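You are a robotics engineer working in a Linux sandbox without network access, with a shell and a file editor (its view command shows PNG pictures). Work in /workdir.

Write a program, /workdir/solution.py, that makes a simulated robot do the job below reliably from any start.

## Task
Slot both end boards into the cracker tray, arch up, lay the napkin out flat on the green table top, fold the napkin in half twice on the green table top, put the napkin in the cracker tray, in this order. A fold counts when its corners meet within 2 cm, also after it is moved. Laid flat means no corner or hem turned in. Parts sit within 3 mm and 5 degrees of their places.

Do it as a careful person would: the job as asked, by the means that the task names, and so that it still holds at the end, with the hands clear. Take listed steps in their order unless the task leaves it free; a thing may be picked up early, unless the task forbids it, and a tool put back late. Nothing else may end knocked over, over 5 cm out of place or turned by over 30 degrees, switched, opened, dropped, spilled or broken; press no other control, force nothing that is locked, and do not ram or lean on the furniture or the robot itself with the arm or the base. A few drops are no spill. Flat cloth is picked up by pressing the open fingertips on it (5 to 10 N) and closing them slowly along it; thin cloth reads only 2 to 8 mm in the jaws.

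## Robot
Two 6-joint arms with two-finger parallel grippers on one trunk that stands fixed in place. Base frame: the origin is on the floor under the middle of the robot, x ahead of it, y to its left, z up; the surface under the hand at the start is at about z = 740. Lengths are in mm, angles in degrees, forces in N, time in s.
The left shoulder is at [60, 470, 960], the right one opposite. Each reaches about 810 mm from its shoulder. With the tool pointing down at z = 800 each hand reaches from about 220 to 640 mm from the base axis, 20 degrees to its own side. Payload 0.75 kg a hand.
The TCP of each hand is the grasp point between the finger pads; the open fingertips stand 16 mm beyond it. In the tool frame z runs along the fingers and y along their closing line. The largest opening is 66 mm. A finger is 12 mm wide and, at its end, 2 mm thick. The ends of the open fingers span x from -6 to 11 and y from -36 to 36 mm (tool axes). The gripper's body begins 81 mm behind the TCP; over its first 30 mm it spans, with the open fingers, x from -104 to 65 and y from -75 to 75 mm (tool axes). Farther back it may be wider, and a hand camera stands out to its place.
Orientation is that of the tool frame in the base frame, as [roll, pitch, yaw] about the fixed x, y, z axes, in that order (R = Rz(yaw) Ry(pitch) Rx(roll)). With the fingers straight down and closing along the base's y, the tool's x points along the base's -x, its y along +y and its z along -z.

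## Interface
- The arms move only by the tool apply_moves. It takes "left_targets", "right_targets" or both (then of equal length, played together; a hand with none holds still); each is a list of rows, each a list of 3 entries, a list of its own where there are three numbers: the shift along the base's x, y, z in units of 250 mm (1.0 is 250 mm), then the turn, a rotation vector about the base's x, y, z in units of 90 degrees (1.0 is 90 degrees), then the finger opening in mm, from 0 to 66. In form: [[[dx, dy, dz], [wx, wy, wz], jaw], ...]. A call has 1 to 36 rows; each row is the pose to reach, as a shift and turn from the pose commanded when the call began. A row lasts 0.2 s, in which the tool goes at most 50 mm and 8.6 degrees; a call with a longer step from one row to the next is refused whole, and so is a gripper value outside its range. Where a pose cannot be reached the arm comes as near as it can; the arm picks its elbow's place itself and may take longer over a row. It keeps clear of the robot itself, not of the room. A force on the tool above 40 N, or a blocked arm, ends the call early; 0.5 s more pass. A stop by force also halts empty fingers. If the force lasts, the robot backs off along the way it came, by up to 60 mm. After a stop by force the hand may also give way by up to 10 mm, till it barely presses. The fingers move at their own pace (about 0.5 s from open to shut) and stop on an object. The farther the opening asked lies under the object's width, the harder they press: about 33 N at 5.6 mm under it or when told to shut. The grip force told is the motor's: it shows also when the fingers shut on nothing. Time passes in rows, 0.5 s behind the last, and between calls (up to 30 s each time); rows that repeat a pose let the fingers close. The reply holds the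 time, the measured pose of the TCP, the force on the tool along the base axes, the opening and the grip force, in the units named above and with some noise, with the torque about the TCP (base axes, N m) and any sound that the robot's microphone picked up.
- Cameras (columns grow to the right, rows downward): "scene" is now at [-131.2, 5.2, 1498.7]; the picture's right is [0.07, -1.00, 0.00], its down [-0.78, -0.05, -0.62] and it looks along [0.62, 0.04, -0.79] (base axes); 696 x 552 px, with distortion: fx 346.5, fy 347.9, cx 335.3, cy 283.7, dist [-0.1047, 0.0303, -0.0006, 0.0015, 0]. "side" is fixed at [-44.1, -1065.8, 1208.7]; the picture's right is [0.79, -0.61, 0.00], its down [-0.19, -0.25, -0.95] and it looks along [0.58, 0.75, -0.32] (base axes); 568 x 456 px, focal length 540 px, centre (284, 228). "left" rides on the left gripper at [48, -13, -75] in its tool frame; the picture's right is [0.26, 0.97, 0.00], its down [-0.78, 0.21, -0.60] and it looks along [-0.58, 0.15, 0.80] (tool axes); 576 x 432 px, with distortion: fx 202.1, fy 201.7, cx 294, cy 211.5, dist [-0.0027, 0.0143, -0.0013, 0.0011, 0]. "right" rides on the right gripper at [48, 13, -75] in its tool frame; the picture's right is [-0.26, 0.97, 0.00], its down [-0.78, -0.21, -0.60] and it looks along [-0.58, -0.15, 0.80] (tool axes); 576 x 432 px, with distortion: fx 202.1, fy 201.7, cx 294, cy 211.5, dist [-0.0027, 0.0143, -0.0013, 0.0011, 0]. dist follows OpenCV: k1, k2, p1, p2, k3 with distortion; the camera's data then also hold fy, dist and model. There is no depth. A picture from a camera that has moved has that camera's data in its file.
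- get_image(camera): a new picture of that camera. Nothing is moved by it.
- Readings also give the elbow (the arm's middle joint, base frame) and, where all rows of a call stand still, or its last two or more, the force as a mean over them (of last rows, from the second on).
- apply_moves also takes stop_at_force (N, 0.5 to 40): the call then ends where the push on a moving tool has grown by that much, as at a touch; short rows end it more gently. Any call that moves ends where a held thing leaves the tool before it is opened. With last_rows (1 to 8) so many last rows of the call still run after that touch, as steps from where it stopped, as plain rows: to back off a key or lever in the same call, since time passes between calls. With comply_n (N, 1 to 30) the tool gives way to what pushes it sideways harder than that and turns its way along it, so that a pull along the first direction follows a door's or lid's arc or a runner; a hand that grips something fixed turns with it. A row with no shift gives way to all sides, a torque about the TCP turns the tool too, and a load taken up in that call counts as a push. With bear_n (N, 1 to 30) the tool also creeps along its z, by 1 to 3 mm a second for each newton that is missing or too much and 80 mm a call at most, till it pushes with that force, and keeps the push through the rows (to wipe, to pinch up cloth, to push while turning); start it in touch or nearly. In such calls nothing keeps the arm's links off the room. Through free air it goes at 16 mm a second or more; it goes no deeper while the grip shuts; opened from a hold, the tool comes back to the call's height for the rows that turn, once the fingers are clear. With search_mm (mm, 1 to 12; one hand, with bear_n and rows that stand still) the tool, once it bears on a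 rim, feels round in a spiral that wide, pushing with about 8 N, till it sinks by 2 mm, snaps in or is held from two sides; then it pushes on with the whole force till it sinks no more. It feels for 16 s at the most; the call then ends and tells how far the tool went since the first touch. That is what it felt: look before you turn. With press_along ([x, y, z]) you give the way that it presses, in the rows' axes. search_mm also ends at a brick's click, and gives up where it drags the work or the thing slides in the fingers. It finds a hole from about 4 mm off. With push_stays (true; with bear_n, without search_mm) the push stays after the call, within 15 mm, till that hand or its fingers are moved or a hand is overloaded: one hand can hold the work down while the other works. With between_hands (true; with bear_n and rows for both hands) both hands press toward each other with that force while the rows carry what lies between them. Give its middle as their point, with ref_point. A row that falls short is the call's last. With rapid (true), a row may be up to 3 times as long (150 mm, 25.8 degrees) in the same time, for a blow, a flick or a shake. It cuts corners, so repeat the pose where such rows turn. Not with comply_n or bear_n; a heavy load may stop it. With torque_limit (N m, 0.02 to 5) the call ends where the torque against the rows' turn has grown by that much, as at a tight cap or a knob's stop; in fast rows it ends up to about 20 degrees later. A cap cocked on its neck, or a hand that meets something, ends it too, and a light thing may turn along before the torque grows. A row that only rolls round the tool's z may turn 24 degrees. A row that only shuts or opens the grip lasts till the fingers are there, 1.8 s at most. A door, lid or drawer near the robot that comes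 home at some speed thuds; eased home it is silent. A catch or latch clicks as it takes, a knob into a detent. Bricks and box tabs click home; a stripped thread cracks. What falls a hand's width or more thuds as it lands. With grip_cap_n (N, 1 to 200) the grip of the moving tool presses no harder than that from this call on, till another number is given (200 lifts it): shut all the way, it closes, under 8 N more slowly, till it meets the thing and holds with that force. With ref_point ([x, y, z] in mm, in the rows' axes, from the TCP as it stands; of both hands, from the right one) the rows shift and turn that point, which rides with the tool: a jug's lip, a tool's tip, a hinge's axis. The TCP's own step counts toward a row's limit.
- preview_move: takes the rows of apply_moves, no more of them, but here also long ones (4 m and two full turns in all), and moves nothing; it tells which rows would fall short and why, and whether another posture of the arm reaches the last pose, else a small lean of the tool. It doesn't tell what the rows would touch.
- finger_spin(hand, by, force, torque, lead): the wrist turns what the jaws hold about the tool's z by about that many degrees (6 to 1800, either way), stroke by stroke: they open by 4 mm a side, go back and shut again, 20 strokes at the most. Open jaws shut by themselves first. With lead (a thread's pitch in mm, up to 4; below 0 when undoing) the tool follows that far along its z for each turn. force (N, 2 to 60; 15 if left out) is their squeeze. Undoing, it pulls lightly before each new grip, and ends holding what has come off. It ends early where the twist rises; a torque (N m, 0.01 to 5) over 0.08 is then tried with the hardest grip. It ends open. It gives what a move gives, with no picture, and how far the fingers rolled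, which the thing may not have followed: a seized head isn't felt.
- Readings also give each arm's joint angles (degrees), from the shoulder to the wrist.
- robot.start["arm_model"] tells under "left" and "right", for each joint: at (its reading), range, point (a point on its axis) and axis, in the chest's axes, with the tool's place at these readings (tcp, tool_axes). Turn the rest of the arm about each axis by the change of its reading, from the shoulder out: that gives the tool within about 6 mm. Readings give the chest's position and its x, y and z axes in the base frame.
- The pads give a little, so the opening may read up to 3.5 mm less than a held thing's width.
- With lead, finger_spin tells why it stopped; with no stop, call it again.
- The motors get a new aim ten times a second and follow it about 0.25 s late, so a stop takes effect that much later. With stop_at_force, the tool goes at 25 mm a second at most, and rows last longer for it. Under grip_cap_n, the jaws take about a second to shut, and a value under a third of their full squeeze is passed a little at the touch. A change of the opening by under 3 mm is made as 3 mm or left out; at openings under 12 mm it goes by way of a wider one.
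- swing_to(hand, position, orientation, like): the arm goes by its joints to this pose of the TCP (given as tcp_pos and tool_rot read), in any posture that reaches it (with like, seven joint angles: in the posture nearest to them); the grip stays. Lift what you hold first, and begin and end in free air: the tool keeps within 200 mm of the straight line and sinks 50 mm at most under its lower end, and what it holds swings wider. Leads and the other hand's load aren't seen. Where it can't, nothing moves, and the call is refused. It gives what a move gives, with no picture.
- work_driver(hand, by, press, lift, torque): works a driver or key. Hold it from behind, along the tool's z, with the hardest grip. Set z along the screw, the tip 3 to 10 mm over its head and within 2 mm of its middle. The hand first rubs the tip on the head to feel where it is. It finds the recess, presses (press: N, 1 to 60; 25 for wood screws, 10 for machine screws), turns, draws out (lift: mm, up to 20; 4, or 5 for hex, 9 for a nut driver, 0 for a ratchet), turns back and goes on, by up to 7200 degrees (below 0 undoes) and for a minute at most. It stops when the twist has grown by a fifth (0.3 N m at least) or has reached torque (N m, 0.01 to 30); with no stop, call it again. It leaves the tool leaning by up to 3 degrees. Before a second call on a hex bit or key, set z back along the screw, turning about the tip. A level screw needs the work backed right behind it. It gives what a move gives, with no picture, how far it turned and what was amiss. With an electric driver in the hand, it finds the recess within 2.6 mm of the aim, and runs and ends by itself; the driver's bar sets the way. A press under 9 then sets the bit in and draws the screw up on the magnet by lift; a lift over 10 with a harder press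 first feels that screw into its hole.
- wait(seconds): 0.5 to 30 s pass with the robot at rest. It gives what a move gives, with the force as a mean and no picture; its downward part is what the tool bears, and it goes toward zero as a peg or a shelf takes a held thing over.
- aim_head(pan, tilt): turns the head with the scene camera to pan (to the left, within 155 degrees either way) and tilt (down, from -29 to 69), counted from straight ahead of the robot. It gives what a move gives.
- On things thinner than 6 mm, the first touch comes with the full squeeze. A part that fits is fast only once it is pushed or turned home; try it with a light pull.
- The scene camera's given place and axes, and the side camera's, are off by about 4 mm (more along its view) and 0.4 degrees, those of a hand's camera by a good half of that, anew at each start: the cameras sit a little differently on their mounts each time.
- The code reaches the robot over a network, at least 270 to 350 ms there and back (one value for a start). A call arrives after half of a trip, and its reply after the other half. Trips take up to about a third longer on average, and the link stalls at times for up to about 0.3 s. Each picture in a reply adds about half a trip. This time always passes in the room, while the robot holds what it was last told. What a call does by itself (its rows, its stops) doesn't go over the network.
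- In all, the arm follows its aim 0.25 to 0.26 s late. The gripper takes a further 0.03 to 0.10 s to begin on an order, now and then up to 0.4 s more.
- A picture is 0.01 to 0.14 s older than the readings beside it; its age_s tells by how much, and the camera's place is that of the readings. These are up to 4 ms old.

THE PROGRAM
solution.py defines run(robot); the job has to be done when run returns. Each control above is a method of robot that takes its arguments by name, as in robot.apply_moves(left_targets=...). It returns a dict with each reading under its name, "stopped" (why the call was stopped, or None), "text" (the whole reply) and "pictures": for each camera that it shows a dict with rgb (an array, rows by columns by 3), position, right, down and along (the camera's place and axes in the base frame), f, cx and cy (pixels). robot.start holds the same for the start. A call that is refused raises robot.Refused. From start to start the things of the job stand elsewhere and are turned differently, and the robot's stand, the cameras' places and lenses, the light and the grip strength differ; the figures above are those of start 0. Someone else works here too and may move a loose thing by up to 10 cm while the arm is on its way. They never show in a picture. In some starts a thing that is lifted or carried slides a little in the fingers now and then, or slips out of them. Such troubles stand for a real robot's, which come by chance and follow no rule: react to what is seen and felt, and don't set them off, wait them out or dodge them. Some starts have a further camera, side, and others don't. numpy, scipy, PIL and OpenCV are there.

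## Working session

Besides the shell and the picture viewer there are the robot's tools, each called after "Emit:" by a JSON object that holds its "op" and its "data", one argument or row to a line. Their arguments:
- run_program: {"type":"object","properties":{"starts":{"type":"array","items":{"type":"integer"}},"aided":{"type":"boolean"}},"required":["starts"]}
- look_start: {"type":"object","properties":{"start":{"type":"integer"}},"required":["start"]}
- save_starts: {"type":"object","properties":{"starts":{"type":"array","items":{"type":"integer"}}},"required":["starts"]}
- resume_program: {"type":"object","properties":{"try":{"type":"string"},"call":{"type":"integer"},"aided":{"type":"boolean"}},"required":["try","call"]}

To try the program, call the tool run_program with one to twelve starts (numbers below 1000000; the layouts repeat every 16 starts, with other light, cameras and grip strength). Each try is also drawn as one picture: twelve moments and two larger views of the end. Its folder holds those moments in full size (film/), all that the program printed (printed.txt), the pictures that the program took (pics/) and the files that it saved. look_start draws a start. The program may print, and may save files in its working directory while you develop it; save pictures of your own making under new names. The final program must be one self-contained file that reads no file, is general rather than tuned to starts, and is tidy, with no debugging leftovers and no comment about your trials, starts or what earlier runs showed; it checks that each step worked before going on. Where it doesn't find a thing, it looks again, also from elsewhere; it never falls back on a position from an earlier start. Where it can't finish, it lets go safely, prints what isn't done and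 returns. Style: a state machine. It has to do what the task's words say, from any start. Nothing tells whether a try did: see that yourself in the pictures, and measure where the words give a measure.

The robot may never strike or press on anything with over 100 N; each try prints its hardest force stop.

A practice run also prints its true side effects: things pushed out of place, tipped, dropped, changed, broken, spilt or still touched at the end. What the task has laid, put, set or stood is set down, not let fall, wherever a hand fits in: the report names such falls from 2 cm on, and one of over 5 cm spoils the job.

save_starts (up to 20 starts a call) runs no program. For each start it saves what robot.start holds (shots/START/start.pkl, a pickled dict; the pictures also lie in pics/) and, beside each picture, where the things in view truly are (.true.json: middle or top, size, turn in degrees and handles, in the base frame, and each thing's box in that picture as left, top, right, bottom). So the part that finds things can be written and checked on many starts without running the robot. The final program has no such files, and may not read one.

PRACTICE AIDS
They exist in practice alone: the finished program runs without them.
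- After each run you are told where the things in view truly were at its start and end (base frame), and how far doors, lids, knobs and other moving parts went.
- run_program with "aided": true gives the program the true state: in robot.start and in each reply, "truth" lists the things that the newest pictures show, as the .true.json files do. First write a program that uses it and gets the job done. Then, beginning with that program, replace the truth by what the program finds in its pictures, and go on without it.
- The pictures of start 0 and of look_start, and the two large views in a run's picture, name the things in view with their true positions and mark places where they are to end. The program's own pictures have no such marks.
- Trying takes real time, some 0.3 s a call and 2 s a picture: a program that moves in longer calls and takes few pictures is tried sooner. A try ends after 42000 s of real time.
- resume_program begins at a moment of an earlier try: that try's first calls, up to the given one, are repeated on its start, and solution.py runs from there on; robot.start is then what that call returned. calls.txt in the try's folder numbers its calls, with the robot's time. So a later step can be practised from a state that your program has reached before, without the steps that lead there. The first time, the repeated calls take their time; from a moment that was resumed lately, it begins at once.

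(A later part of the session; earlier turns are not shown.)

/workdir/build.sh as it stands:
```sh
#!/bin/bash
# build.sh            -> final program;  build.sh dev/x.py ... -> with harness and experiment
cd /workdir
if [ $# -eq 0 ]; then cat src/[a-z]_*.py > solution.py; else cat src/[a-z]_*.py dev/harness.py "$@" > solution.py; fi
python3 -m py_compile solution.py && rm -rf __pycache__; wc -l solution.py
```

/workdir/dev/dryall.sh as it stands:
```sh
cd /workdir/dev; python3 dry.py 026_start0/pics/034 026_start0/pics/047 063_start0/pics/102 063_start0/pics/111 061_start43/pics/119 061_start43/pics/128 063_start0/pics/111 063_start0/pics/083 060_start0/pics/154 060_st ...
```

```bash
cd /workdir; cat src/h_plans.py
```

```text
# ---------------------------------------------------------------- plans for the napkin

CORNER_INSET, HEM_INSET, CREASE_AHEAD, BITE_DEPTH, PIN_INSET = 15.0, 13.0, 15.0, 23.0, 32.0
WHOLE_HANG, HALF_HANG, WHOLE_SPAN = 290.0, 155.0, 298.0
DRAW_GAP, HEM_DRAW, HEM_LEAD = 36.0, 40.0, 35.0
HALF_DIAGONAL = SIDE / 4 * math.sqrt(2)

# The second fold: degrees that the swung half has yet to go, and degrees by which it stands up from the table.
SWING = ((165, 13), (150, 14), (135, 14), (120, 14), (105, 16), (90, 20), (75, 26), (60, 33), (45, 40), (30, 40),
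         (20, 40), (7, 40), (5, 26), (2, 13), (0, 4))


class Lay:
    """A way to lay down cloth that hangs from the hands: they come down while they draw it along the table."""

    def __init__(self, end, line, way, run):
        self.end, self.line, self.way, self.run = np.array([end[0], end[1], TABLE_Z]), line, way, run
        self.across, self.travel = heading(line), heading(line + 90 * way)

    def rectangle(self, width, length):
        """Points round the patch of table that reaches back from the hands' last place."""
        u, v = np.meshgrid(np.linspace(-length, 0, 13), np.linspace(-width / 2, width / 2, 13))
        rim = (np.abs(v) == width / 2) | (u == 0) | (u == -length)
        return self.end + u[rim, None] * self.travel + v[rim, None] * self.across

    def descent(self, length, low):
        """Marks (way still to go, height) for the point between the hands, from hanging free to this low one."""
        first, second = np.array([[self.run, length + 12], [self.run - 45, length - 18]])
        return [first, second, (second + low) / 2, low]

    def fold_course(self):
        return self.places(self.descent(HALF_HANG, (max(self.run - 1.3 * HALF_HANG - 30, 12), 15)) + [(0, 6)])

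    def hem_course(self):
        """For cloth held near its leading end: the hands set it down short of its place and then draw it on."""
        short = HEM_LEAD + HEM_DRAW
        return self.places(self.descent(WHOLE_HANG, (short - 4, 20)) + [(short, 3), (HEM_LEAD, 3)])

    def places(self, marks):
        return [self.end - back * self.travel + UP * height for back, height in marks]


class Pair:
    """Two hands that hold cloth between them, and how each is turned to the line from right to left."""

    def __init__(self, poses, ease=2.0):
        self.poses, self.ease = poses, ease
        left, right = (tip_of(T) for _, T in sorted(poses.items(), key=lambda item: item[0].name))
        self.middle, self.line, self.span = (left + right) / 2, bearing(left - right), np.linalg.norm((left - right)[:2])

    def station(self, middle, line=None):
        swing = 0.0 if line is None else wrap(line - self.line)
        half = heading(self.line + swing) * (self.span - self.ease) / 2
        return {arm: (middle + (half if arm.name == "left" else -half) + UP * arm.floor, tool_yaw(T) + swing)
                for arm, T in self.poses.items()}

    def outward(self, arm):
        return heading(self.line) * (1 if arm.name == "left" else -1)


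def strain(lay, span, height, lead=0.0):
    """A cost that grows as the hands get toward the end of their reach in a lay."""
    cost = 0.0
    for middle, easy in ((lay.end - lead * lay.travel, 640), (lay.end - lay.run * lay.travel, 770 - 0.15 * height)):
        for name, sign in (("left", 0.5), ("right", -0.5)):
            cost += (max(math.dist((middle + sign * span * lay.across)[:2], SHOULDER[name][:2]) - easy, 0) / 35) ** 2
    return cost


def lays(table, width, length, lines, ways, runs, overhang):
    """(cost, lay) of the lays that leave cloth of this size on the free table; overhang is the mm that cost 1."""
    ends = np.stack(np.meshgrid(np.arange(230, 700, 10.0), np.arange(-130, 300, 12.0), [0.0]), axis=-1).reshape(-1, 1, 3)
    front = max(table.near, NEAREST_TOUCH - 12)
    for line, way in itertools.product(lines, ways):
        shape = Lay((0, 0), line, way, 0)
        near, over = table.crowding(ends + shape.rectangle(width, length), 12, front + 8)
        costs = near / 6 + over / overhang + table.crowding(ends + shape.rectangle(width, 1), 0, front + 20)[1]
        swept = [table.crowding(ends + shape.rectangle(width, run), 4, PLATFORM_X + 22) for run in runs]
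        swept = np.array([(near + over) / 10 + (max(runs) - run) / 35 for (near, over), run in zip(swept, runs)])
        costs = costs + swept.min(axis=0)
        for k in np.flatnonzero(costs < costs.min() + 6):
            yield costs[k], Lay(ends[k, 0], line, way, runs[swept[:, k].argmin()])


def lay_paths(table, pair, lay, course, lift=True, twist=0.0):
    """Paths that take held cloth to the start of a lay's course and along it, or None."""
    top = np.array([pair.middle[0], pair.middle[1], course[0][2]])
    stations = [pair.station(pair.middle + UP * 30), pair.station(top)] if lift else []
    stations.append(pair.station((top + course[0]) / 2 + UP * 15, pair.line + wrap(lay.line - pair.line) / 2))
    return table.carry(pair.poses, stations + [pair.station(place, lay.line) for place in course], twist)


def best_lay(ranked, paths_of):
    """The best (lay, paths) of the first few (cost, lay) that are unlike each other, or None."""
    plans, tried = [], []
    for cost, lay in sorted(ranked, key=lambda item: item[0]):
        if len(tried) >= 30 or plans and (len(tried) >= 8 or min(plan[0] for plan in plans) < cost + 0.6):
            break
        if any(np.linalg.norm(lay.end - other.end) + 100 * np.linalg.norm(lay.travel - other.travel) < 22 for other in tried):
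            continue
        tried.append(lay)
        paths = paths_of(lay)
        if paths:
            plans.append((cost + 0.7 * sum(askew(path[-1]) for path in paths.values()), lay, paths))
    return min(plans, key=lambda plan: plan[0])[1:] if plans else None


def free_middle(table):
    """The middle of the place where the napkin has most room to lie open within both arms' reach."""
    def cost(item):
        return item[0] + (np.linalg.norm(item[1].end - [400 + SIDE / 2, 50, TABLE_Z]) / 50) ** 2

    lay = min(lays(table, SIDE + 20, SIDE, [90], [-1], [SIDE], 6), key=cost)[1]
    return lay.end - SIDE / 2 * lay.travel


def openings(table, home, way, span):
    """(cost, lay) of the lays that spread the whole napkin, toward the robot (way 1) or away from it."""
    return [(cost + (np.linalg.norm(lay.end - SIDE / 2 * lay.travel - home) / 45) ** 2
             + ((lay.line - 90) / 25) ** 2 + strain(lay, span, WHOLE_HANG, HEM_LEAD), lay)
            for cost, lay in lays(table, SIDE + 10, SIDE, (70, 80, 90, 100, 110), [way], (360, 385, 410), 8)]


def hem_first(table, paths, travel):
    """The paths of a hem course with the fingers pointing ahead while they come down, so that the hem lands ahead."""
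    def pointing(arm, T):
        ahead = math.degrees(math.asin(T[:3, 2] @ travel))
        turned = (about_tips(T, np.cross(travel, UP) * max(lean - ahead, 0)) for lean in (26, 18, 10))
        return next((P for P in turned if arm.slack(P) > 3 and table.admits(P, 2)), T)

    return {arm: path[:-3] + [pointing(arm, T) for T in path[-3:-1]] + path[-2:] for arm, path in paths.items()}


def plan_opening(table, pair, home, way):
    """(lay, paths) that lay hanging cloth out open, in this way if it can be."""
    for way in (way, -way):
        plan = best_lay(openings(table, home, way, pair.span),
                        lambda lay: lay_paths(table, pair, lay, lay.hem_course(), lift=False, twist=36))
        if plan:
            return plan[0], hem_first(table, plan[1], plan[0].travel)
    raise Setback("there is no room to lay the napkin out")


def plan_lift(table, pair, home):
    """Paths that lift held cloth off the table, with the hands side by side over its free middle; or None."""
    top = np.array([min(home[0], 420), min(home[1], 90), TABLE_Z + SIDE + 30])
    swing = wrap(90 - pair.line)
    return table.carry(pair.poses, [pair.station(pair.middle + UP * 30)] + [
        pair.station(pair.middle + (top - pair.middle) * [part ** 2, part ** 2, part], pair.line + swing * part ** 2)
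        for part in (0.45, 0.75, 1.0)])


def plan_setting_down(table, holding, home):
    """Paths that lift held cloth clear of the tray and trail it down onto the table's free middle."""
    middle = np.mean([arm.tip for arm in holding], axis=0)
    top = np.array([middle[0], middle[1], max(middle[2], TABLE_Z + 300)])
    ways = [np.array([1.0, 0, 0]), np.array([0, -1.0, 0])][::1 if middle[1] > home[1] - 160 else -1]
    for way, reach in itertools.product(ways, (1.0, 0.5, 0.0)):
        places = [home + way * ahead * reach + UP * height for ahead, height in ((90, top[2] - TABLE_Z), (-10, 150), (-110, 10))]
        paths = table.carry({arm: arm.pose for arm in holding}, [
            {arm: (arm.tip + place - middle, tool_yaw(arm.pose)) for arm in holding} for place in [top] + places])
        if paths:
            return paths
    return {arm: arm.nearest(shifted(arm.pose, UP * (TABLE_Z + LOW_THINGS + 10 - middle[2]))) for arm in holding}


def edge_grasps(table, cloth, arms, a, b, margin):
    """(cost, poses) to pinch the cloth at both ends of a stretch of its outline, for either order of the hands."""
    ends, found = [], []
    for tip, along in ((a, unit(b - a)), (b, unit(a - b))):
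        spots = [(cloth.spot(tip, bearing(along) + 90 + skew, PINCH_GAP, margin), skew) for skew in (0, -15, 15, -30, 30, -50, 50)]
        ends.append((tip, along, [(spot, skew) for spot, skew in spots if spot is not None]))
    for order in (ends, ends[::-1]):
        if order[0][1][1] < 0.3:
            found.append(best_together({arm: [
                (0.5 * cost + (abs(skew) / 25) ** 1.5 + max(np.linalg.norm(spot - tip) - 44, 0) / 10, T) for spot, skew in spots
                for cost, T in table.stances(arm, spot, bearing(along) + 90 + skew)]
                for arm, (tip, along, spots) in zip(arms, order)}, PINCH_GAP))
    return [grasp for grasp in found if grasp and Pair(grasp[1]).span > 110]


def plan_hang(table, edges, cloth, arms, home, margin):
    """(cost, poses, way to lay) for the best of these edges to lift the napkin by; or None."""
    lay_cost = {way: min(cost for cost, _ in openings(table, home, way, WHOLE_SPAN)) for way in (1, -1)}
    plans = []
    for cost, a, b in edges[:8]:
        if plans and cost > min(plan[0] for plan in plans) - 0.3:
            break
        for effort, poses in edge_grasps(table, cloth, arms, a, b, margin):
            pair = Pair(poses)
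            way = 1 if np.cross(b - a, UP) @ heading(pair.line + 90) > 0 else -1
            if plan_lift(table, pair, home):
                plans.append((cost + 0.4 * effort + 0.15 * (lay_cost[way] - min(lay_cost.values())) + 0.7 * (way < 0), poses, way))
    return min(plans, key=lambda plan: plan[0], default=None)


def plan_peel(table, cloth, arm, side):
    """(pose, path) to pinch the napkin's tip on this side and carry it over the rest, to the table's free left part; or None."""
    tip, end = cloth.outline[np.argmax(cloth.outline @ side)], np.array([table.near + 110, 380, TABLE_Z + 10])
    spots = [(along, cloth.spot(tip, along, PINCH_GAP, 13)) for along in range(0, 180, 30)]
    grasps = [(cost + np.linalg.norm(spot - tip) / 10, T) for along, spot in spots if spot is not None
              for cost, T in table.stances(arm, spot, along)]
    for _, T in sorted(grasps, key=lambda grasp: grasp[0])[:6]:
        path = table.carry({arm: T}, [{arm: (tip_of(T) + part * (end - tip_of(T)) + UP * height, tool_yaw(T))}
                                      for part, height in ((0.03, 30), (0.25, 200), (0.55, 230), (0.8, 90), (1, 0))])
        if path:
            return {arm: T}, path
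    return None


def plan_drag(table, cloth, arms, goal):
    """{arm: path} for a stroke that slides the napkin toward a goal by its foremost part; or None."""
    shift, options = goal - cloth.middle, []
    inner = cloth.points[table.chart.value(cloth.depth, cloth.points) > 16]
    for arm, ahead in itertools.product(arms, (200, 50, 0) if len(inner) else ()):
        start = inner[np.linalg.norm(inner - cloth.middle - ahead * unit(shift), axis=1).argmin()]
        for part in (1.0, 0.8, 0.6):
            found = table.strokes(arm, np.linspace(start, start + part * shift, 3))
            options += [(cost + 10 * (1 - part) + (200 - ahead) / 150, {arm: path}) for cost, path in found]
            if found:
                break
    return min(options, key=lambda option: option[0])[1] if options else None


def resting_place(table, arms, home):
    """The corners of the best place for the open napkin: all on the free table, and handy for folding."""
    places = []
    for dx, dy, yaw in itertools.product(range(-8, 41, 8), range(-48, 49, 12), (0, -6, 6)):
        corners = home + [dx, dy, 0] + (SIDE / 2 + 3) * np.array([[-1, -1, 0], [1, -1, 0], [1, 1, 0], [-1, 1, 0]]) @ rot_z(yaw).T
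        near, over = table.crowding(np.linspace(corners, np.roll(corners, -1, axis=0), 12).reshape(-1, 3), 14, table.near + 26)
        reach = max(math.dist(corners[:2, :2].mean(axis=0), SHOULDER["right"][:2]) - 560, 0)
        places.append((near / 3 + (over / 9) ** 2 + reach / 15 + (dx / 40) ** 2 + (dy / 50) ** 2 + abs(yaw) / 5, corners))
    places = [(cost, fold_grasp(table, arms, (corners[[0, 2]] + corners[[1, 3]]) / 2 + [8, 0, 0]), corners)
              for cost, corners in sorted(places, key=lambda place: place[0])[:20]]
    return min(places, key=lambda place: place[0] + (0.3 * place[1][0] if place[1] else 10))[2]


def pair_strokes(table, arms, courses, spin=0.0):
    """Paths for the left and the right fingertips through a series of pairs of points; or None."""
    choice = best_together({arm: table.strokes(arm, courses[:, k], spin) for k, arm in enumerate(arms)}, STROKE_GAP)
    return choice and choice[1]


def plan_turn(table, cloth, arms, end, spin):
    """Strokes that turn the napkin counter-clockwise by this angle while its middle goes to this place; or None."""
    start, across = cloth.middle, heading(90 - spin / 2)

    def courses(points, bulge):
        return np.array([start + part * (end - start) + np.multiply(bulge, math.sin(math.pi * part))
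                         + (points - start) @ rot_z(part * spin).T for part in np.linspace(0, 1, 7)])

    options = []
    for bulge in itertools.product(range(-80, 21, 20), range(-20, 101, 20), [0]):
        near, over = table.crowding(courses(cloth.outline[::4], bulge)[1:-1].reshape(-1, 3), 10, table.near)
        options.append((near + (over / 45) ** 2 + np.linalg.norm(bulge) / 50, bulge))
    extent = np.percentile((cloth.points - start) @ across, [100, 0])
    for (cost, bulge), part in itertools.product(sorted(options)[:8], (0.8, 0.68, 0.56, 0.44)):
        grips = [cloth.spot(start + part * reach * across, 0, 0, 16) for reach in extent]
        strokes = cost < 22 and all(grip is not None for grip in grips) and pair_strokes(table, arms, courses(grips, bulge), spin)
        if strokes:
            return strokes
    return None


def plan_swivel(table, cloth, arms, home, a, b):
    """Strokes that bring this edge of the napkin to where both hands can take it, toward the robot if that is the nearer way."""
    facing = bearing(np.cross(b - a, UP))
    spin = -facing if abs(facing) < 55 else wrap(180 - facing)
    for part in (0.8, 0.55):
        x, y, _ = min(home + (np.array([a, b]) - cloth.middle) @ rot_z(part * spin).T - SHOULDER["right"], key=lambda end: end[1])
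        beyond = x - math.sqrt(max(565 ** 2 - max(y - 120, 0) ** 2, 400 ** 2))
        strokes = plan_turn(table, cloth, arms, home - [np.clip(beyond, 0, 110), 0, 0], part * spin)
        if strokes:
            return strokes
    return None


def plan_shove(table, cloth, arms, rest):
    """Strokes that stretch the napkin sideways and push it toward the robot until its near part hangs over the edge; or None."""
    far = table.edge + SIDE - np.clip(2 * cloth.tuck + 30, 80, 110)
    sides = np.array([unit(cloth.corners[3] - cloth.corners[2]), unit(cloth.corners[0] - cloth.corners[1])])
    for back, inset in itertools.product((0, 25, 50), (42, 60)):
        x = max(NEAREST_TOUCH + 4, table.edge + 22, table.near + 8) + back
        starts = cloth.corners[[2, 1]] + (far - x) * sides + np.outer([inset, -inset], cloth.normals[RIGHT_HEM])
        ends = [[x, rest[:, 1].mean() + side * (SIDE / 2 + 5 - inset), TABLE_Z] for side in (1, -1)]
        strokes = pair_strokes(table, arms, np.linspace(starts, ends, 3))
        if strokes:
            return strokes
    return None


def plan_draw_back(table, cloth, arms, rest):
    """Strokes that draw the napkin to its resting place, as near its far corners as the hands reach; or None."""
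    options = {arm: [] for arm in arms}
    for (arm, k, side), back, inward in itertools.product(zip(arms, (2, 1), (1, -1)), range(0, 201, 40), (0, 50, 100)):
        start = cloth.spot(cloth.peaks[k] - [back, side * inward, 0], 0, 0, 16)
        if start is not None and len(options[arm]) < 40:
            course = np.linspace(start, start + rest[k] - cloth.corners[k] + [0, 2 * side, 0], 3)
            options[arm] += [(cost + (back + inward) / 20, path) for cost, path in table.strokes(arm, course)]
    choice = best_together(options, STROKE_GAP)
    return choice and choice[1]


def plan_smoothing(table, arms, corner, outward):
    """(arm, first pose, last pose) for fingertips that pass from inside the napkin to the tip of this corner; or None."""
    options = [(cost, arm, *path) for arm in arms for cost, path in table.strokes(arm, corner - np.outer([44, 11], outward))]
    return min(options, key=lambda option: option[0])[1:] if options else None


def fold_grasp(table, arms, ends):
    """The best (cost, poses) to pinch a line across the napkin near both ends, with wrist roll to spare in the left hand."""
    left_end, right_end = sorted(ends, key=lambda end: -end[1])
    inward, options = unit(right_end - left_end), {}
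    for arm, end, sign in zip(arms, (left_end, right_end), (1, -1)):
        options[arm] = [(cost + (skew / 15) ** 2, T) for skew in (0, -12, 12, -24, 24, -36, 36) for cost, T in table.stances(
            arm, end + sign * inward * (HEM_INSET + PINCH_GAP / 2 * math.sin(math.radians(abs(skew)))), bearing(inward) + 90 + skew)
            if sign < 0 or T[:3, 0] @ inward > 0]
    return best_together(options, PINCH_GAP)


def swing_path(table, arm, T, other_end, travel):
    """The path, or None, on which a hand swings its end of a crease round by way of the hems onto the other end.

    The half that goes along turns over on its diagonal. It is kept up toward the end, or it would drag the lying half.
    """
    centre = np.r_[((tip_of(T) + other_end) / 2 + CREASE_AHEAD * travel)[:2], TABLE_Z]
    home = (other_end - centre) * [1, 1, 0]
    sweep = wrap(bearing(home) - bearing(tip_of(T) - centre))
    lever = unit(travel + unit((other_end - tip_of(T)) * [1, 1, 0]))
    stations = []
    for to_go, raised in SWING:
        part, (cosine, sine, _) = 1 - to_go / 180, heading(raised)
        spoke = home * (1 - 0.02 * min(1, 4 * math.sin(math.pi * part))) + (home @ lever) * (lever * (cosine - 1) + UP * sine)
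        stations.append({arm: (centre + rot_z(sweep * (part - 1)) @ spoke + UP * arm.floor,
                               tool_yaw(T) + 180 * np.sign(sweep) * part)})
    return table.carry({arm: T}, stations)


def tray_distance(tray, points):
    """How far points lie from the tray's outline."""
    return np.linalg.norm(np.maximum(np.abs(apply(inverse(tray), points)[..., :2]) - [125, 128], 0), axis=-1)


def plan_fold(table, arms, corners, tray):
    """(grasp poses, lay, paths) that halve the napkin with the hems far, where the left hand can halve it again."""
    left, right = arms
    middles = (corners + np.roll(corners, -1, axis=0)) / 2

    def handiness(lay):
        near_end = lay.end - lay.across * pair.span / 2
        centre = lay.end - lay.across * SIDE / 4 - lay.travel * (SIDE / 4 - CREASE_AHEAD)
        corner = np.array([max(centre[0], table.near + HALF_DIAGONAL + 10), centre[1] - HALF_DIAGONAL, TABLE_Z])
        gap = tray_distance(tray, corner) - 55
        return (max(gap / 70, -gap / 12) ** 2 + ((corner[0] - centre[0]) / 30) ** 2 + ((lay.line - 90) / 15) ** 2
                + (max(math.dist(near_end[:2], SHOULDER["left"][:2]) - 570, 0) / 14) ** 2
                + (max(math.dist(corner[:2], SHOULDER["right"][:2]) - 560, 0) / 40) ** 2
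                + (wrap(lay.line - pair.line) / 50) ** 2 + strain(lay, pair.span, HALF_HANG))

    def paths_of(lay):
        paths = lay_paths(table, pair, lay, lay.fold_course())
        return paths and swing_path(table, left, paths[left][-1], tip_of(paths[right][-1]), lay.travel) and paths

    grasps = filter(None, (fold_grasp(table, arms, middles[[k, k + 2]]) for k in (0, 1)))
    for _, poses in sorted(grasps, key=lambda grasp: grasp[0] + abs(wrap(Pair(grasp[1]).line - 90)) / 20):
        pair = Pair(poses, ease=0.0)
        plan = best_lay([(cost + handiness(lay), lay) for cost, lay in lays(
            table, pair.span + 30, HALF_HANG + 8, (80, 90, 100), [1], (200, 225), 1)], paths_of)
        if plan:
            return (poses, *plan)
    return None


class Haul:
    """The way of the folded napkin, drawn by one corner, over the tray's left side and along a diagonal of its floor."""

    def __init__(self, tray, centre):
        self.frame = pose(tray[:3, 3], rot_z(wrap(yaw_of(tray), 90) - 90))
        over_board = abs(self.frame[:3, 0] @ tray[:3, 1]) > 0.7
        self.rim = TRAY_FLOOR + BOARD_HEIGHT if over_board else WALL_TOP
        self.side = 1 if apply(inverse(self.frame), centre)[1] < 15 else -1
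        self.direction = unit((self.place(-125, -52, 0) - centre) * [1, 1, 0])

    def place(self, inward, aside, height):
        return apply(self.frame, [inward, self.side * aside, height])

    def path(self, arm, T):
        """Poses from this one on, or None. The hand stays above the rim until little of the napkin is left outside."""
        marks = [(-125, -52, self.rim + 42, 0, 0), (-60, -50, self.rim + 58, 8, 0), (0, -18, self.rim / 3 + 88, 28, 0),
                 (46, 36, 72, 40, 4), (70, 68, 40, 45, 8), (76, 76, TRAY_FLOOR + 4, 45, 10)]
        ahead, about = yaw_of(self.frame), 180 * (T[:3, 0] @ self.direction < 0)
        poses = [tip_pose(self.place(inward, aside, height + arm.floor), ahead + about + self.side * yaw, lean, ahead + self.side * yaw)
                 for inward, aside, height, yaw, lean in marks]
        poses = [arm.nearest(P) for P in [shifted(blend(T, poses[0], 0.5), UP * 10)] + poses]
        return poses if min(map(arm.slack, poses)) > 0 and arm.follows([T] + poses) else None


def plan_twist(table, arms, cloth, outward, tray):
    """(arm, first pose, last pose) for open fingertips that turn this corner of the folded napkin toward the tray; or None."""
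    centre, places, found = cloth.corners.mean(axis=0), [], []
    for shift in itertools.product(range(-30, 31, 6), range(-30, 31, 6), [0]):
        direction = Haul(tray, centre + shift).direction
        corners = centre + shift + HALF_DIAGONAL * np.array([heading(bearing(direction) + 90 * k) for k in range(4)])
        gap = tray_distance(tray, corners[0]) - 50
        places.append((np.dot(table.crowding(corners, 8, table.near + 6), [0.2, 0.2]) + max(gap / 90, -gap / 8) ** 2
                       + (np.linalg.norm(shift) / 28) ** 2, np.array(shift), wrap(bearing(direction) - bearing(outward))))
    _, shift, angle = min(places, key=lambda place: place[0])
    for arm, yaw, lean in itertools.product(arms, range(0, 360, 15), (0, 10, 20)):
        first, last = (touch_pose(centre + part * shift, yaw + part * angle, lean, None, WIDE_GAP) for part in (0, 1))
        slack = min(table.bears(arm, blend(first, last, part), WIDE_GAP) for part in (0, 0.5, 1))
        if slack > 0 and abs(arm.joints(first)[5] - arm.joints(last)[5]) < abs(angle) + 30:
            found.append((effort(arm, first, slack) + effort(arm, last, slack) + lean / 10, arm, first, last))
    return min(found, key=lambda option: option[0])[1:] if found else None


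def plan_straddle(table, pinning, arm, corner, outward, suits=lambda T: True):
    """Poses for an arm's open fingertips on either side of the napkin's corner and the other's on the opposite one; or None."""
    stances = table.stances(arm, corner - outward * BITE_DEPTH, bearing(outward) + 90, WIDE_GAP)
    pins = table.strokes(pinning, [corner - outward * (2 * HALF_DIAGONAL - PIN_INSET)])
    choice = best_together({pinning: [(cost, T) for cost, (T,) in pins],
                            arm: [(cost + 4 * (T[:3, 0] @ outward < 0), T) for cost, T in stances if suits(T)]}, WIDE_GAP)
    return choice and choice[1]
```

```bash
cd /workdir; cat dev/dry.py; cat dev/dry2.py; cat dev/e43.py; cat dev/trace.py
```

```text
# dry run of the built solution.py on a dummy robot: dry.py picture...
from dummy import *
os.makedirs('/tmp/dry',exist_ok=True); os.chdir('/tmp/dry')
st=pickle.load(open('/workdir/shots/9/start.pkl','rb'))
fs=sys.argv[1:] or ['008_start9/pics/068']
G={}; exec(compile(open('/workdir/solution.py').read(),'solution.py','exec'),G)
G['Job'].orient=lambda J:(J.search(J.track_tray,'t'),os.environ.get('FIRST','spread'))[1]
G['find_corner']=lambda s,c,o:c
D=Dummy(st,None); pics=[picture('/workdir/runs/'+f+'_scene.png') for f in fs]; D.pic=pics[0]
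view=G['Job'].view_napkin
def nxt(J):
    if pics: D.pic=pics.pop(0)
    return view(J)
G['Job'].view_napkin=nxt
G['run'](D)
t=open('dev.txt').read(); print(len(t.split('\n')),'lines;',[l[:150] for l in t.split('\n') if 'HOOK' in l or 'SETBACK' in l or 'Error' in l][:4])
from dummy import *
os.makedirs('/tmp/dry',exist_ok=True); os.chdir('/tmp/dry')
st=pickle.load(open('/workdir/shots/5/start.pkl','rb'))
G={}; exec(compile(open('/workdir/solution.py').read(),'solution.py','exec'),G)
G['find_corner']=lambda s,c,o:c
B=[12,9,3]; G['bluntness']=lambda *a:B.pop(0) if B else 2
pics=[picture('/workdir/runs/'+f+'_scene.png') for f in sys.argv[1:]]
D=Dummy(st,pics[0]); view=G['Job'].view_napkin
def nxt(J):
    if pics: D.pic=pics.pop(0)
    return view(J)
G['Job'].view_napkin=nxt
G['run'](D)
print(open('dev.txt').read()[-5000:])
CAP=4300
def experiment(R):
    J=Job(R); state='orient'; seq=''
    while state!='done':
        if time.time()-R.t0>CAP and state in("hang","drag","shove","turn","retrieve","peel"): seq+='$'; break
        seq+={'spread':'','check_fold':'','set_down':'!','shove':'i','smooth':'m','draw_back':'','stow':'T','fold':'F','fetch_board':'b','seat_board':'','orient':'','count_boards':'?'}.get(state,state[0])
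        state=J.step(state)
    keepjob(J); print(seq,J.steps_done,naps()[-62:])
def safe(f,*a,**k):
    try: f(*a,**k)
    except Exception as e: note('HOOK FAILED',repr(e))
def wrapm(owner,name,after=None,before=None):
    f=getattr(owner,name) if not isinstance(owner,dict) else owner[name]
    def g(*a,**k):
        if before: safe(before,*a,**k)
        try: r=f(*a,**k)
        except Setback as e:
            note('SETBACK in',name,e); raise
        if after: safe(after,r,*a,**k)
        return r
    if isinstance(owner,dict): owner[name]=g
    else: setattr(owner,name,g)
def tb():
    return [(t['name'][:5],t['centre'],t['yaw'],t['tilt']) for n in ('cracker tray','end board') for t in R.thing(n)]
def keepjob(J):
    d=dict(head=J.rig.head_error,arms={a.name:(a.offsets,a.mount,a.side,a.jaw) for a in (J.left,J.right)},floor=(J.left.floor,J.right.floor),
      tray=None if J.tray is None else J.tray[0].frame.world,extra=None if J.tray is None else J.tray[0].frame.world,grip=J.joiner.grip,
      vars={k:v for k,v in vars(J).items() if k not in('rig','arms','left','right','joiner','hands','tray','table','cloth','plan')})
    try: pickle.dump(d,open('state_%d.pkl'%(len(R.log)-1),'wb'))
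    except Exception as e: note('keep failed',e)
    R.save()
def restorejob(J,path):
    d=pickle.load(open(path,'rb')); restore(J.rig,path); vars(J).update(d.get('vars',{}))
    J.visits={**dict.fromkeys(STATES,0),**J.visits}; J.setbacks={**dict.fromkeys(STATES,0),**J.setbacks}
    J.tray=tray_bodies(d['extra'],J.seated); J.joiner.grip=d.get('grip'); J.left.floor,J.right.floor=d.get('floor',(0,0))
def trace_states():
    for n in STATES:
        wrapm(Job,n,before=lambda J,n=n:(note('=====',n),keepjob(J)))
def watch_after(r,J,shots,free,others=()):
    held=[b for b in free if b.frame.parent is shots[0].hand]
    D=inverse(J.drift)@J.arm.pose
    note('watch',(r*100).round().tolist(),'drift',D[:3,3]-J.arm.pose[:3,3],turn_vector(J.drift[:3,:3].T))
    note('   fit',[(b.frame.world[:3,3].round(1).tolist(),round(yaw_of(b.frame.world),1)) for b in free],[b.frame.play.change for b in held],'true',tb())
wrapm(Joiner,'measure',watch_after)
wrapm(Joiner,'go',lambda r,J,path,**k:note('go err',(inverse(J.drift)@J.arm.pose)[:3,3]-path[-1][:3,3],turn_vector((inverse(J.drift)@J.arm.pose)[:3,:3]@path[-1][:3,:3].T),'F',J.arm.force,'gap',J.arm.gap))
wrapm(Joiner,'take',lambda r,J,*a:note('took gap',J.arm.gap,'F',J.arm.force,J.grip[:3,3],tb()))
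wrapm(Joiner,'pull',lambda r,J,*a:note('pulled',tb()))
wrapm(Joiner,'lift',lambda r,J,*a:note('lifted',J.arm.gap,tb()))
wrapm(Joiner,'seat',lambda r,J,*a:note('seated',tb()))
wrapm(globals(),'plan_pull',lambda r,*a:note('plan pull',r[0][1,3],yaw_of(r[0])))
wrapm(globals(),'calibrate',lambda r,rig,sc,views,t:note('calib',len(views),r[:3,3],yaw_of(r),rig.left.offsets,rig.right.offsets,tb()))
trace_states()
def nap():
    n=R.thing('napkin')
    return (n[0]['own_corners'],'top',n[0]['top_z'],'open',n[0]['lies_open']) if n else ('unseen',)
def naps():
    n=R.thing('napkin')
    if not n: return 'unseen'
    C=np.array(n[0]['own_corners']); D=spatial.distance.pdist(C)
    return ' '.join('(%d,%d,%d)'%(c[0],c[1],c[2]-740) for c in C)+' top %d open %.2f d %s'%(n[0]['top_z']-740,n[0]['lies_open'],np.sort(D).round().astype(int))
def st(arms): return ' '.join('%s tip %s F %s gap %.1f fl %.1f'%(a.name[0],a.tip.round(),a.force.round(),a.gap,a.floor) for a in arms)
def view_after(r,J):
    c=J.cloth; note('VIEW',naps(),'stowed',J.table.stowed is not None,'near',J.table.near)
    if c is not None: note('   cloth',c.corners[:,:2].round().astype(int).tolist(),'len',c.lengths.round(),'blunt',c.blunt.round(),'rag',c.ragged.round(),'area %.2f skew %.0f flaws %.1f'%(c.share,c.skew,c.flaws()))
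wrapm(Job,'view_napkin',view_after)
wrapm(Hands,'pinch',lambda r,H,poses,*a:note('pinch',st(poses),naps()))
wrapm(Hands,'follow',lambda r,H,paths,*a,**k:note('follow',st(paths),naps()))
wrapm(Hands,'release',lambda r,H,arms,*a,**k:note('released',naps()))
wrapm(Hands,'draw',lambda r,H,paths,*a,**k:note('drawn',naps()))
wrapm(Hands,'unpinch',lambda r,H,arms,*a,**k:note('unpinched',naps()))
wrapm(Hands,'stretch',lambda r,H,a,b:(note('stretched',st([a,b]),'span %.0f'%np.linalg.norm(a.tip-b.tip)),H.rig.look()))
def posenote(poses): return ' '.join('%s %s yaw %.0f lean %.0f%s'%(a.name[0],tip_of(T)[:2].round(),tool_yaw(T),math.degrees(math.acos(min(-T[2,2],1))),' askew'*bool(askew(T))) for a,T in poses.items())
wrapm(Hands,'take',before=lambda H,poses,*a,**k:note('take',posenote(poses)))
wrapm(Hands,'draw',before=lambda H,S:note('stroke',*['%s by %s'%(posenote({a:P[0]}),(tip_of(P[-1])-tip_of(P[0]))[:2].round()) for a,P in S.items()]))
def laynote(lay): return 'end %s line %d travel %s run %d'%(lay.end[:2],lay.line,lay.travel[:2],lay.run)
wrapm(globals(),'plan_opening',lambda r,t,p,h,way:note('lay',laynote(r[0]),'FLIP' if r[0].way!=way else '',posenote({a:P[-1] for a,P in r[1].items()})))
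wrapm(globals(),'plan_fold',lambda r,*a:note('lay',r and laynote(r[1])))
wrapm(Cloth,'edges',lambda r,*a:note('edges',[(round(float(c),1),a[:2].astype(int).tolist(),b[:2].astype(int).tolist()) for c,a,b in r[:3]]))
wrapm(Job,'inspect',lambda r,J:note('END',naps(),tb()))
wrapm(Hands,'lay_out',lambda r,H,paths,*a:note('laid out',naps()))
wrapm(Hands,"bear",lambda r,H,rows,f,**k:note('  bear',f,*['%s tip %s tilt %.1f gap %.1f'%(a.name[0],a.tip.round(1),tilt_of(a.pose),a.gap) for a in rows],naps()[-22:]))
wrapm(globals(),'find_corner',lambda r,s,c,o:note('corner',c,'->',r,'out',o[:2]))
wrapm(Hands,'twist',lambda r,H,*a:note('twisted',naps()),before=lambda H,a,A,B:note('twist',posenote({a:A}),posenote({a:B})))
wrapm(Hands,"bite",lambda r,H,P,pin,arm,*a:H.rig.look(arm),before=lambda H,P,*a:note("bite",posenote(P)))
wrapm(Hands,'sight',lambda r,H,a,*k:note('sight',r[0][:2],r[1],naps()))
wrapm(Hands,'straddle',lambda r,H,a,T,g,o:note('straddled miss',(a.tip-g)[:2],naps()))
wrapm(Hands,"gather",before=lambda H,P,*a:note("gather",posenote(P)))
wrapm(Hands,'smooth',lambda r,H,*a:note('smoothed',naps()),before=lambda H,a,A,B:note('smooth',posenote({a:A}),posenote({a:B})))
```

```bash
cd /workdir; sed -i "s/^G\['find_corner'\]=lambda s,c,o:c$/G['find_corner']=lambda s,c,o:c; B=[12,9,3]; G['bluntness']=lambda *a:B.pop(0) if B else 2/" dev/dry.py; ./build.sh dev/trace.py dev/e43.py; time sh dev/dryall.sh
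```

```text
2723 solution.py
The napkin does not lie neatly folded; laying it out again.
hditiFagr!r!r!r!r!r!rg 1 unseen
calls 192 sim 440 real 21
168 lines; []
real	0m22.194s
user	0m27.420s
sys	0m0.499s
```

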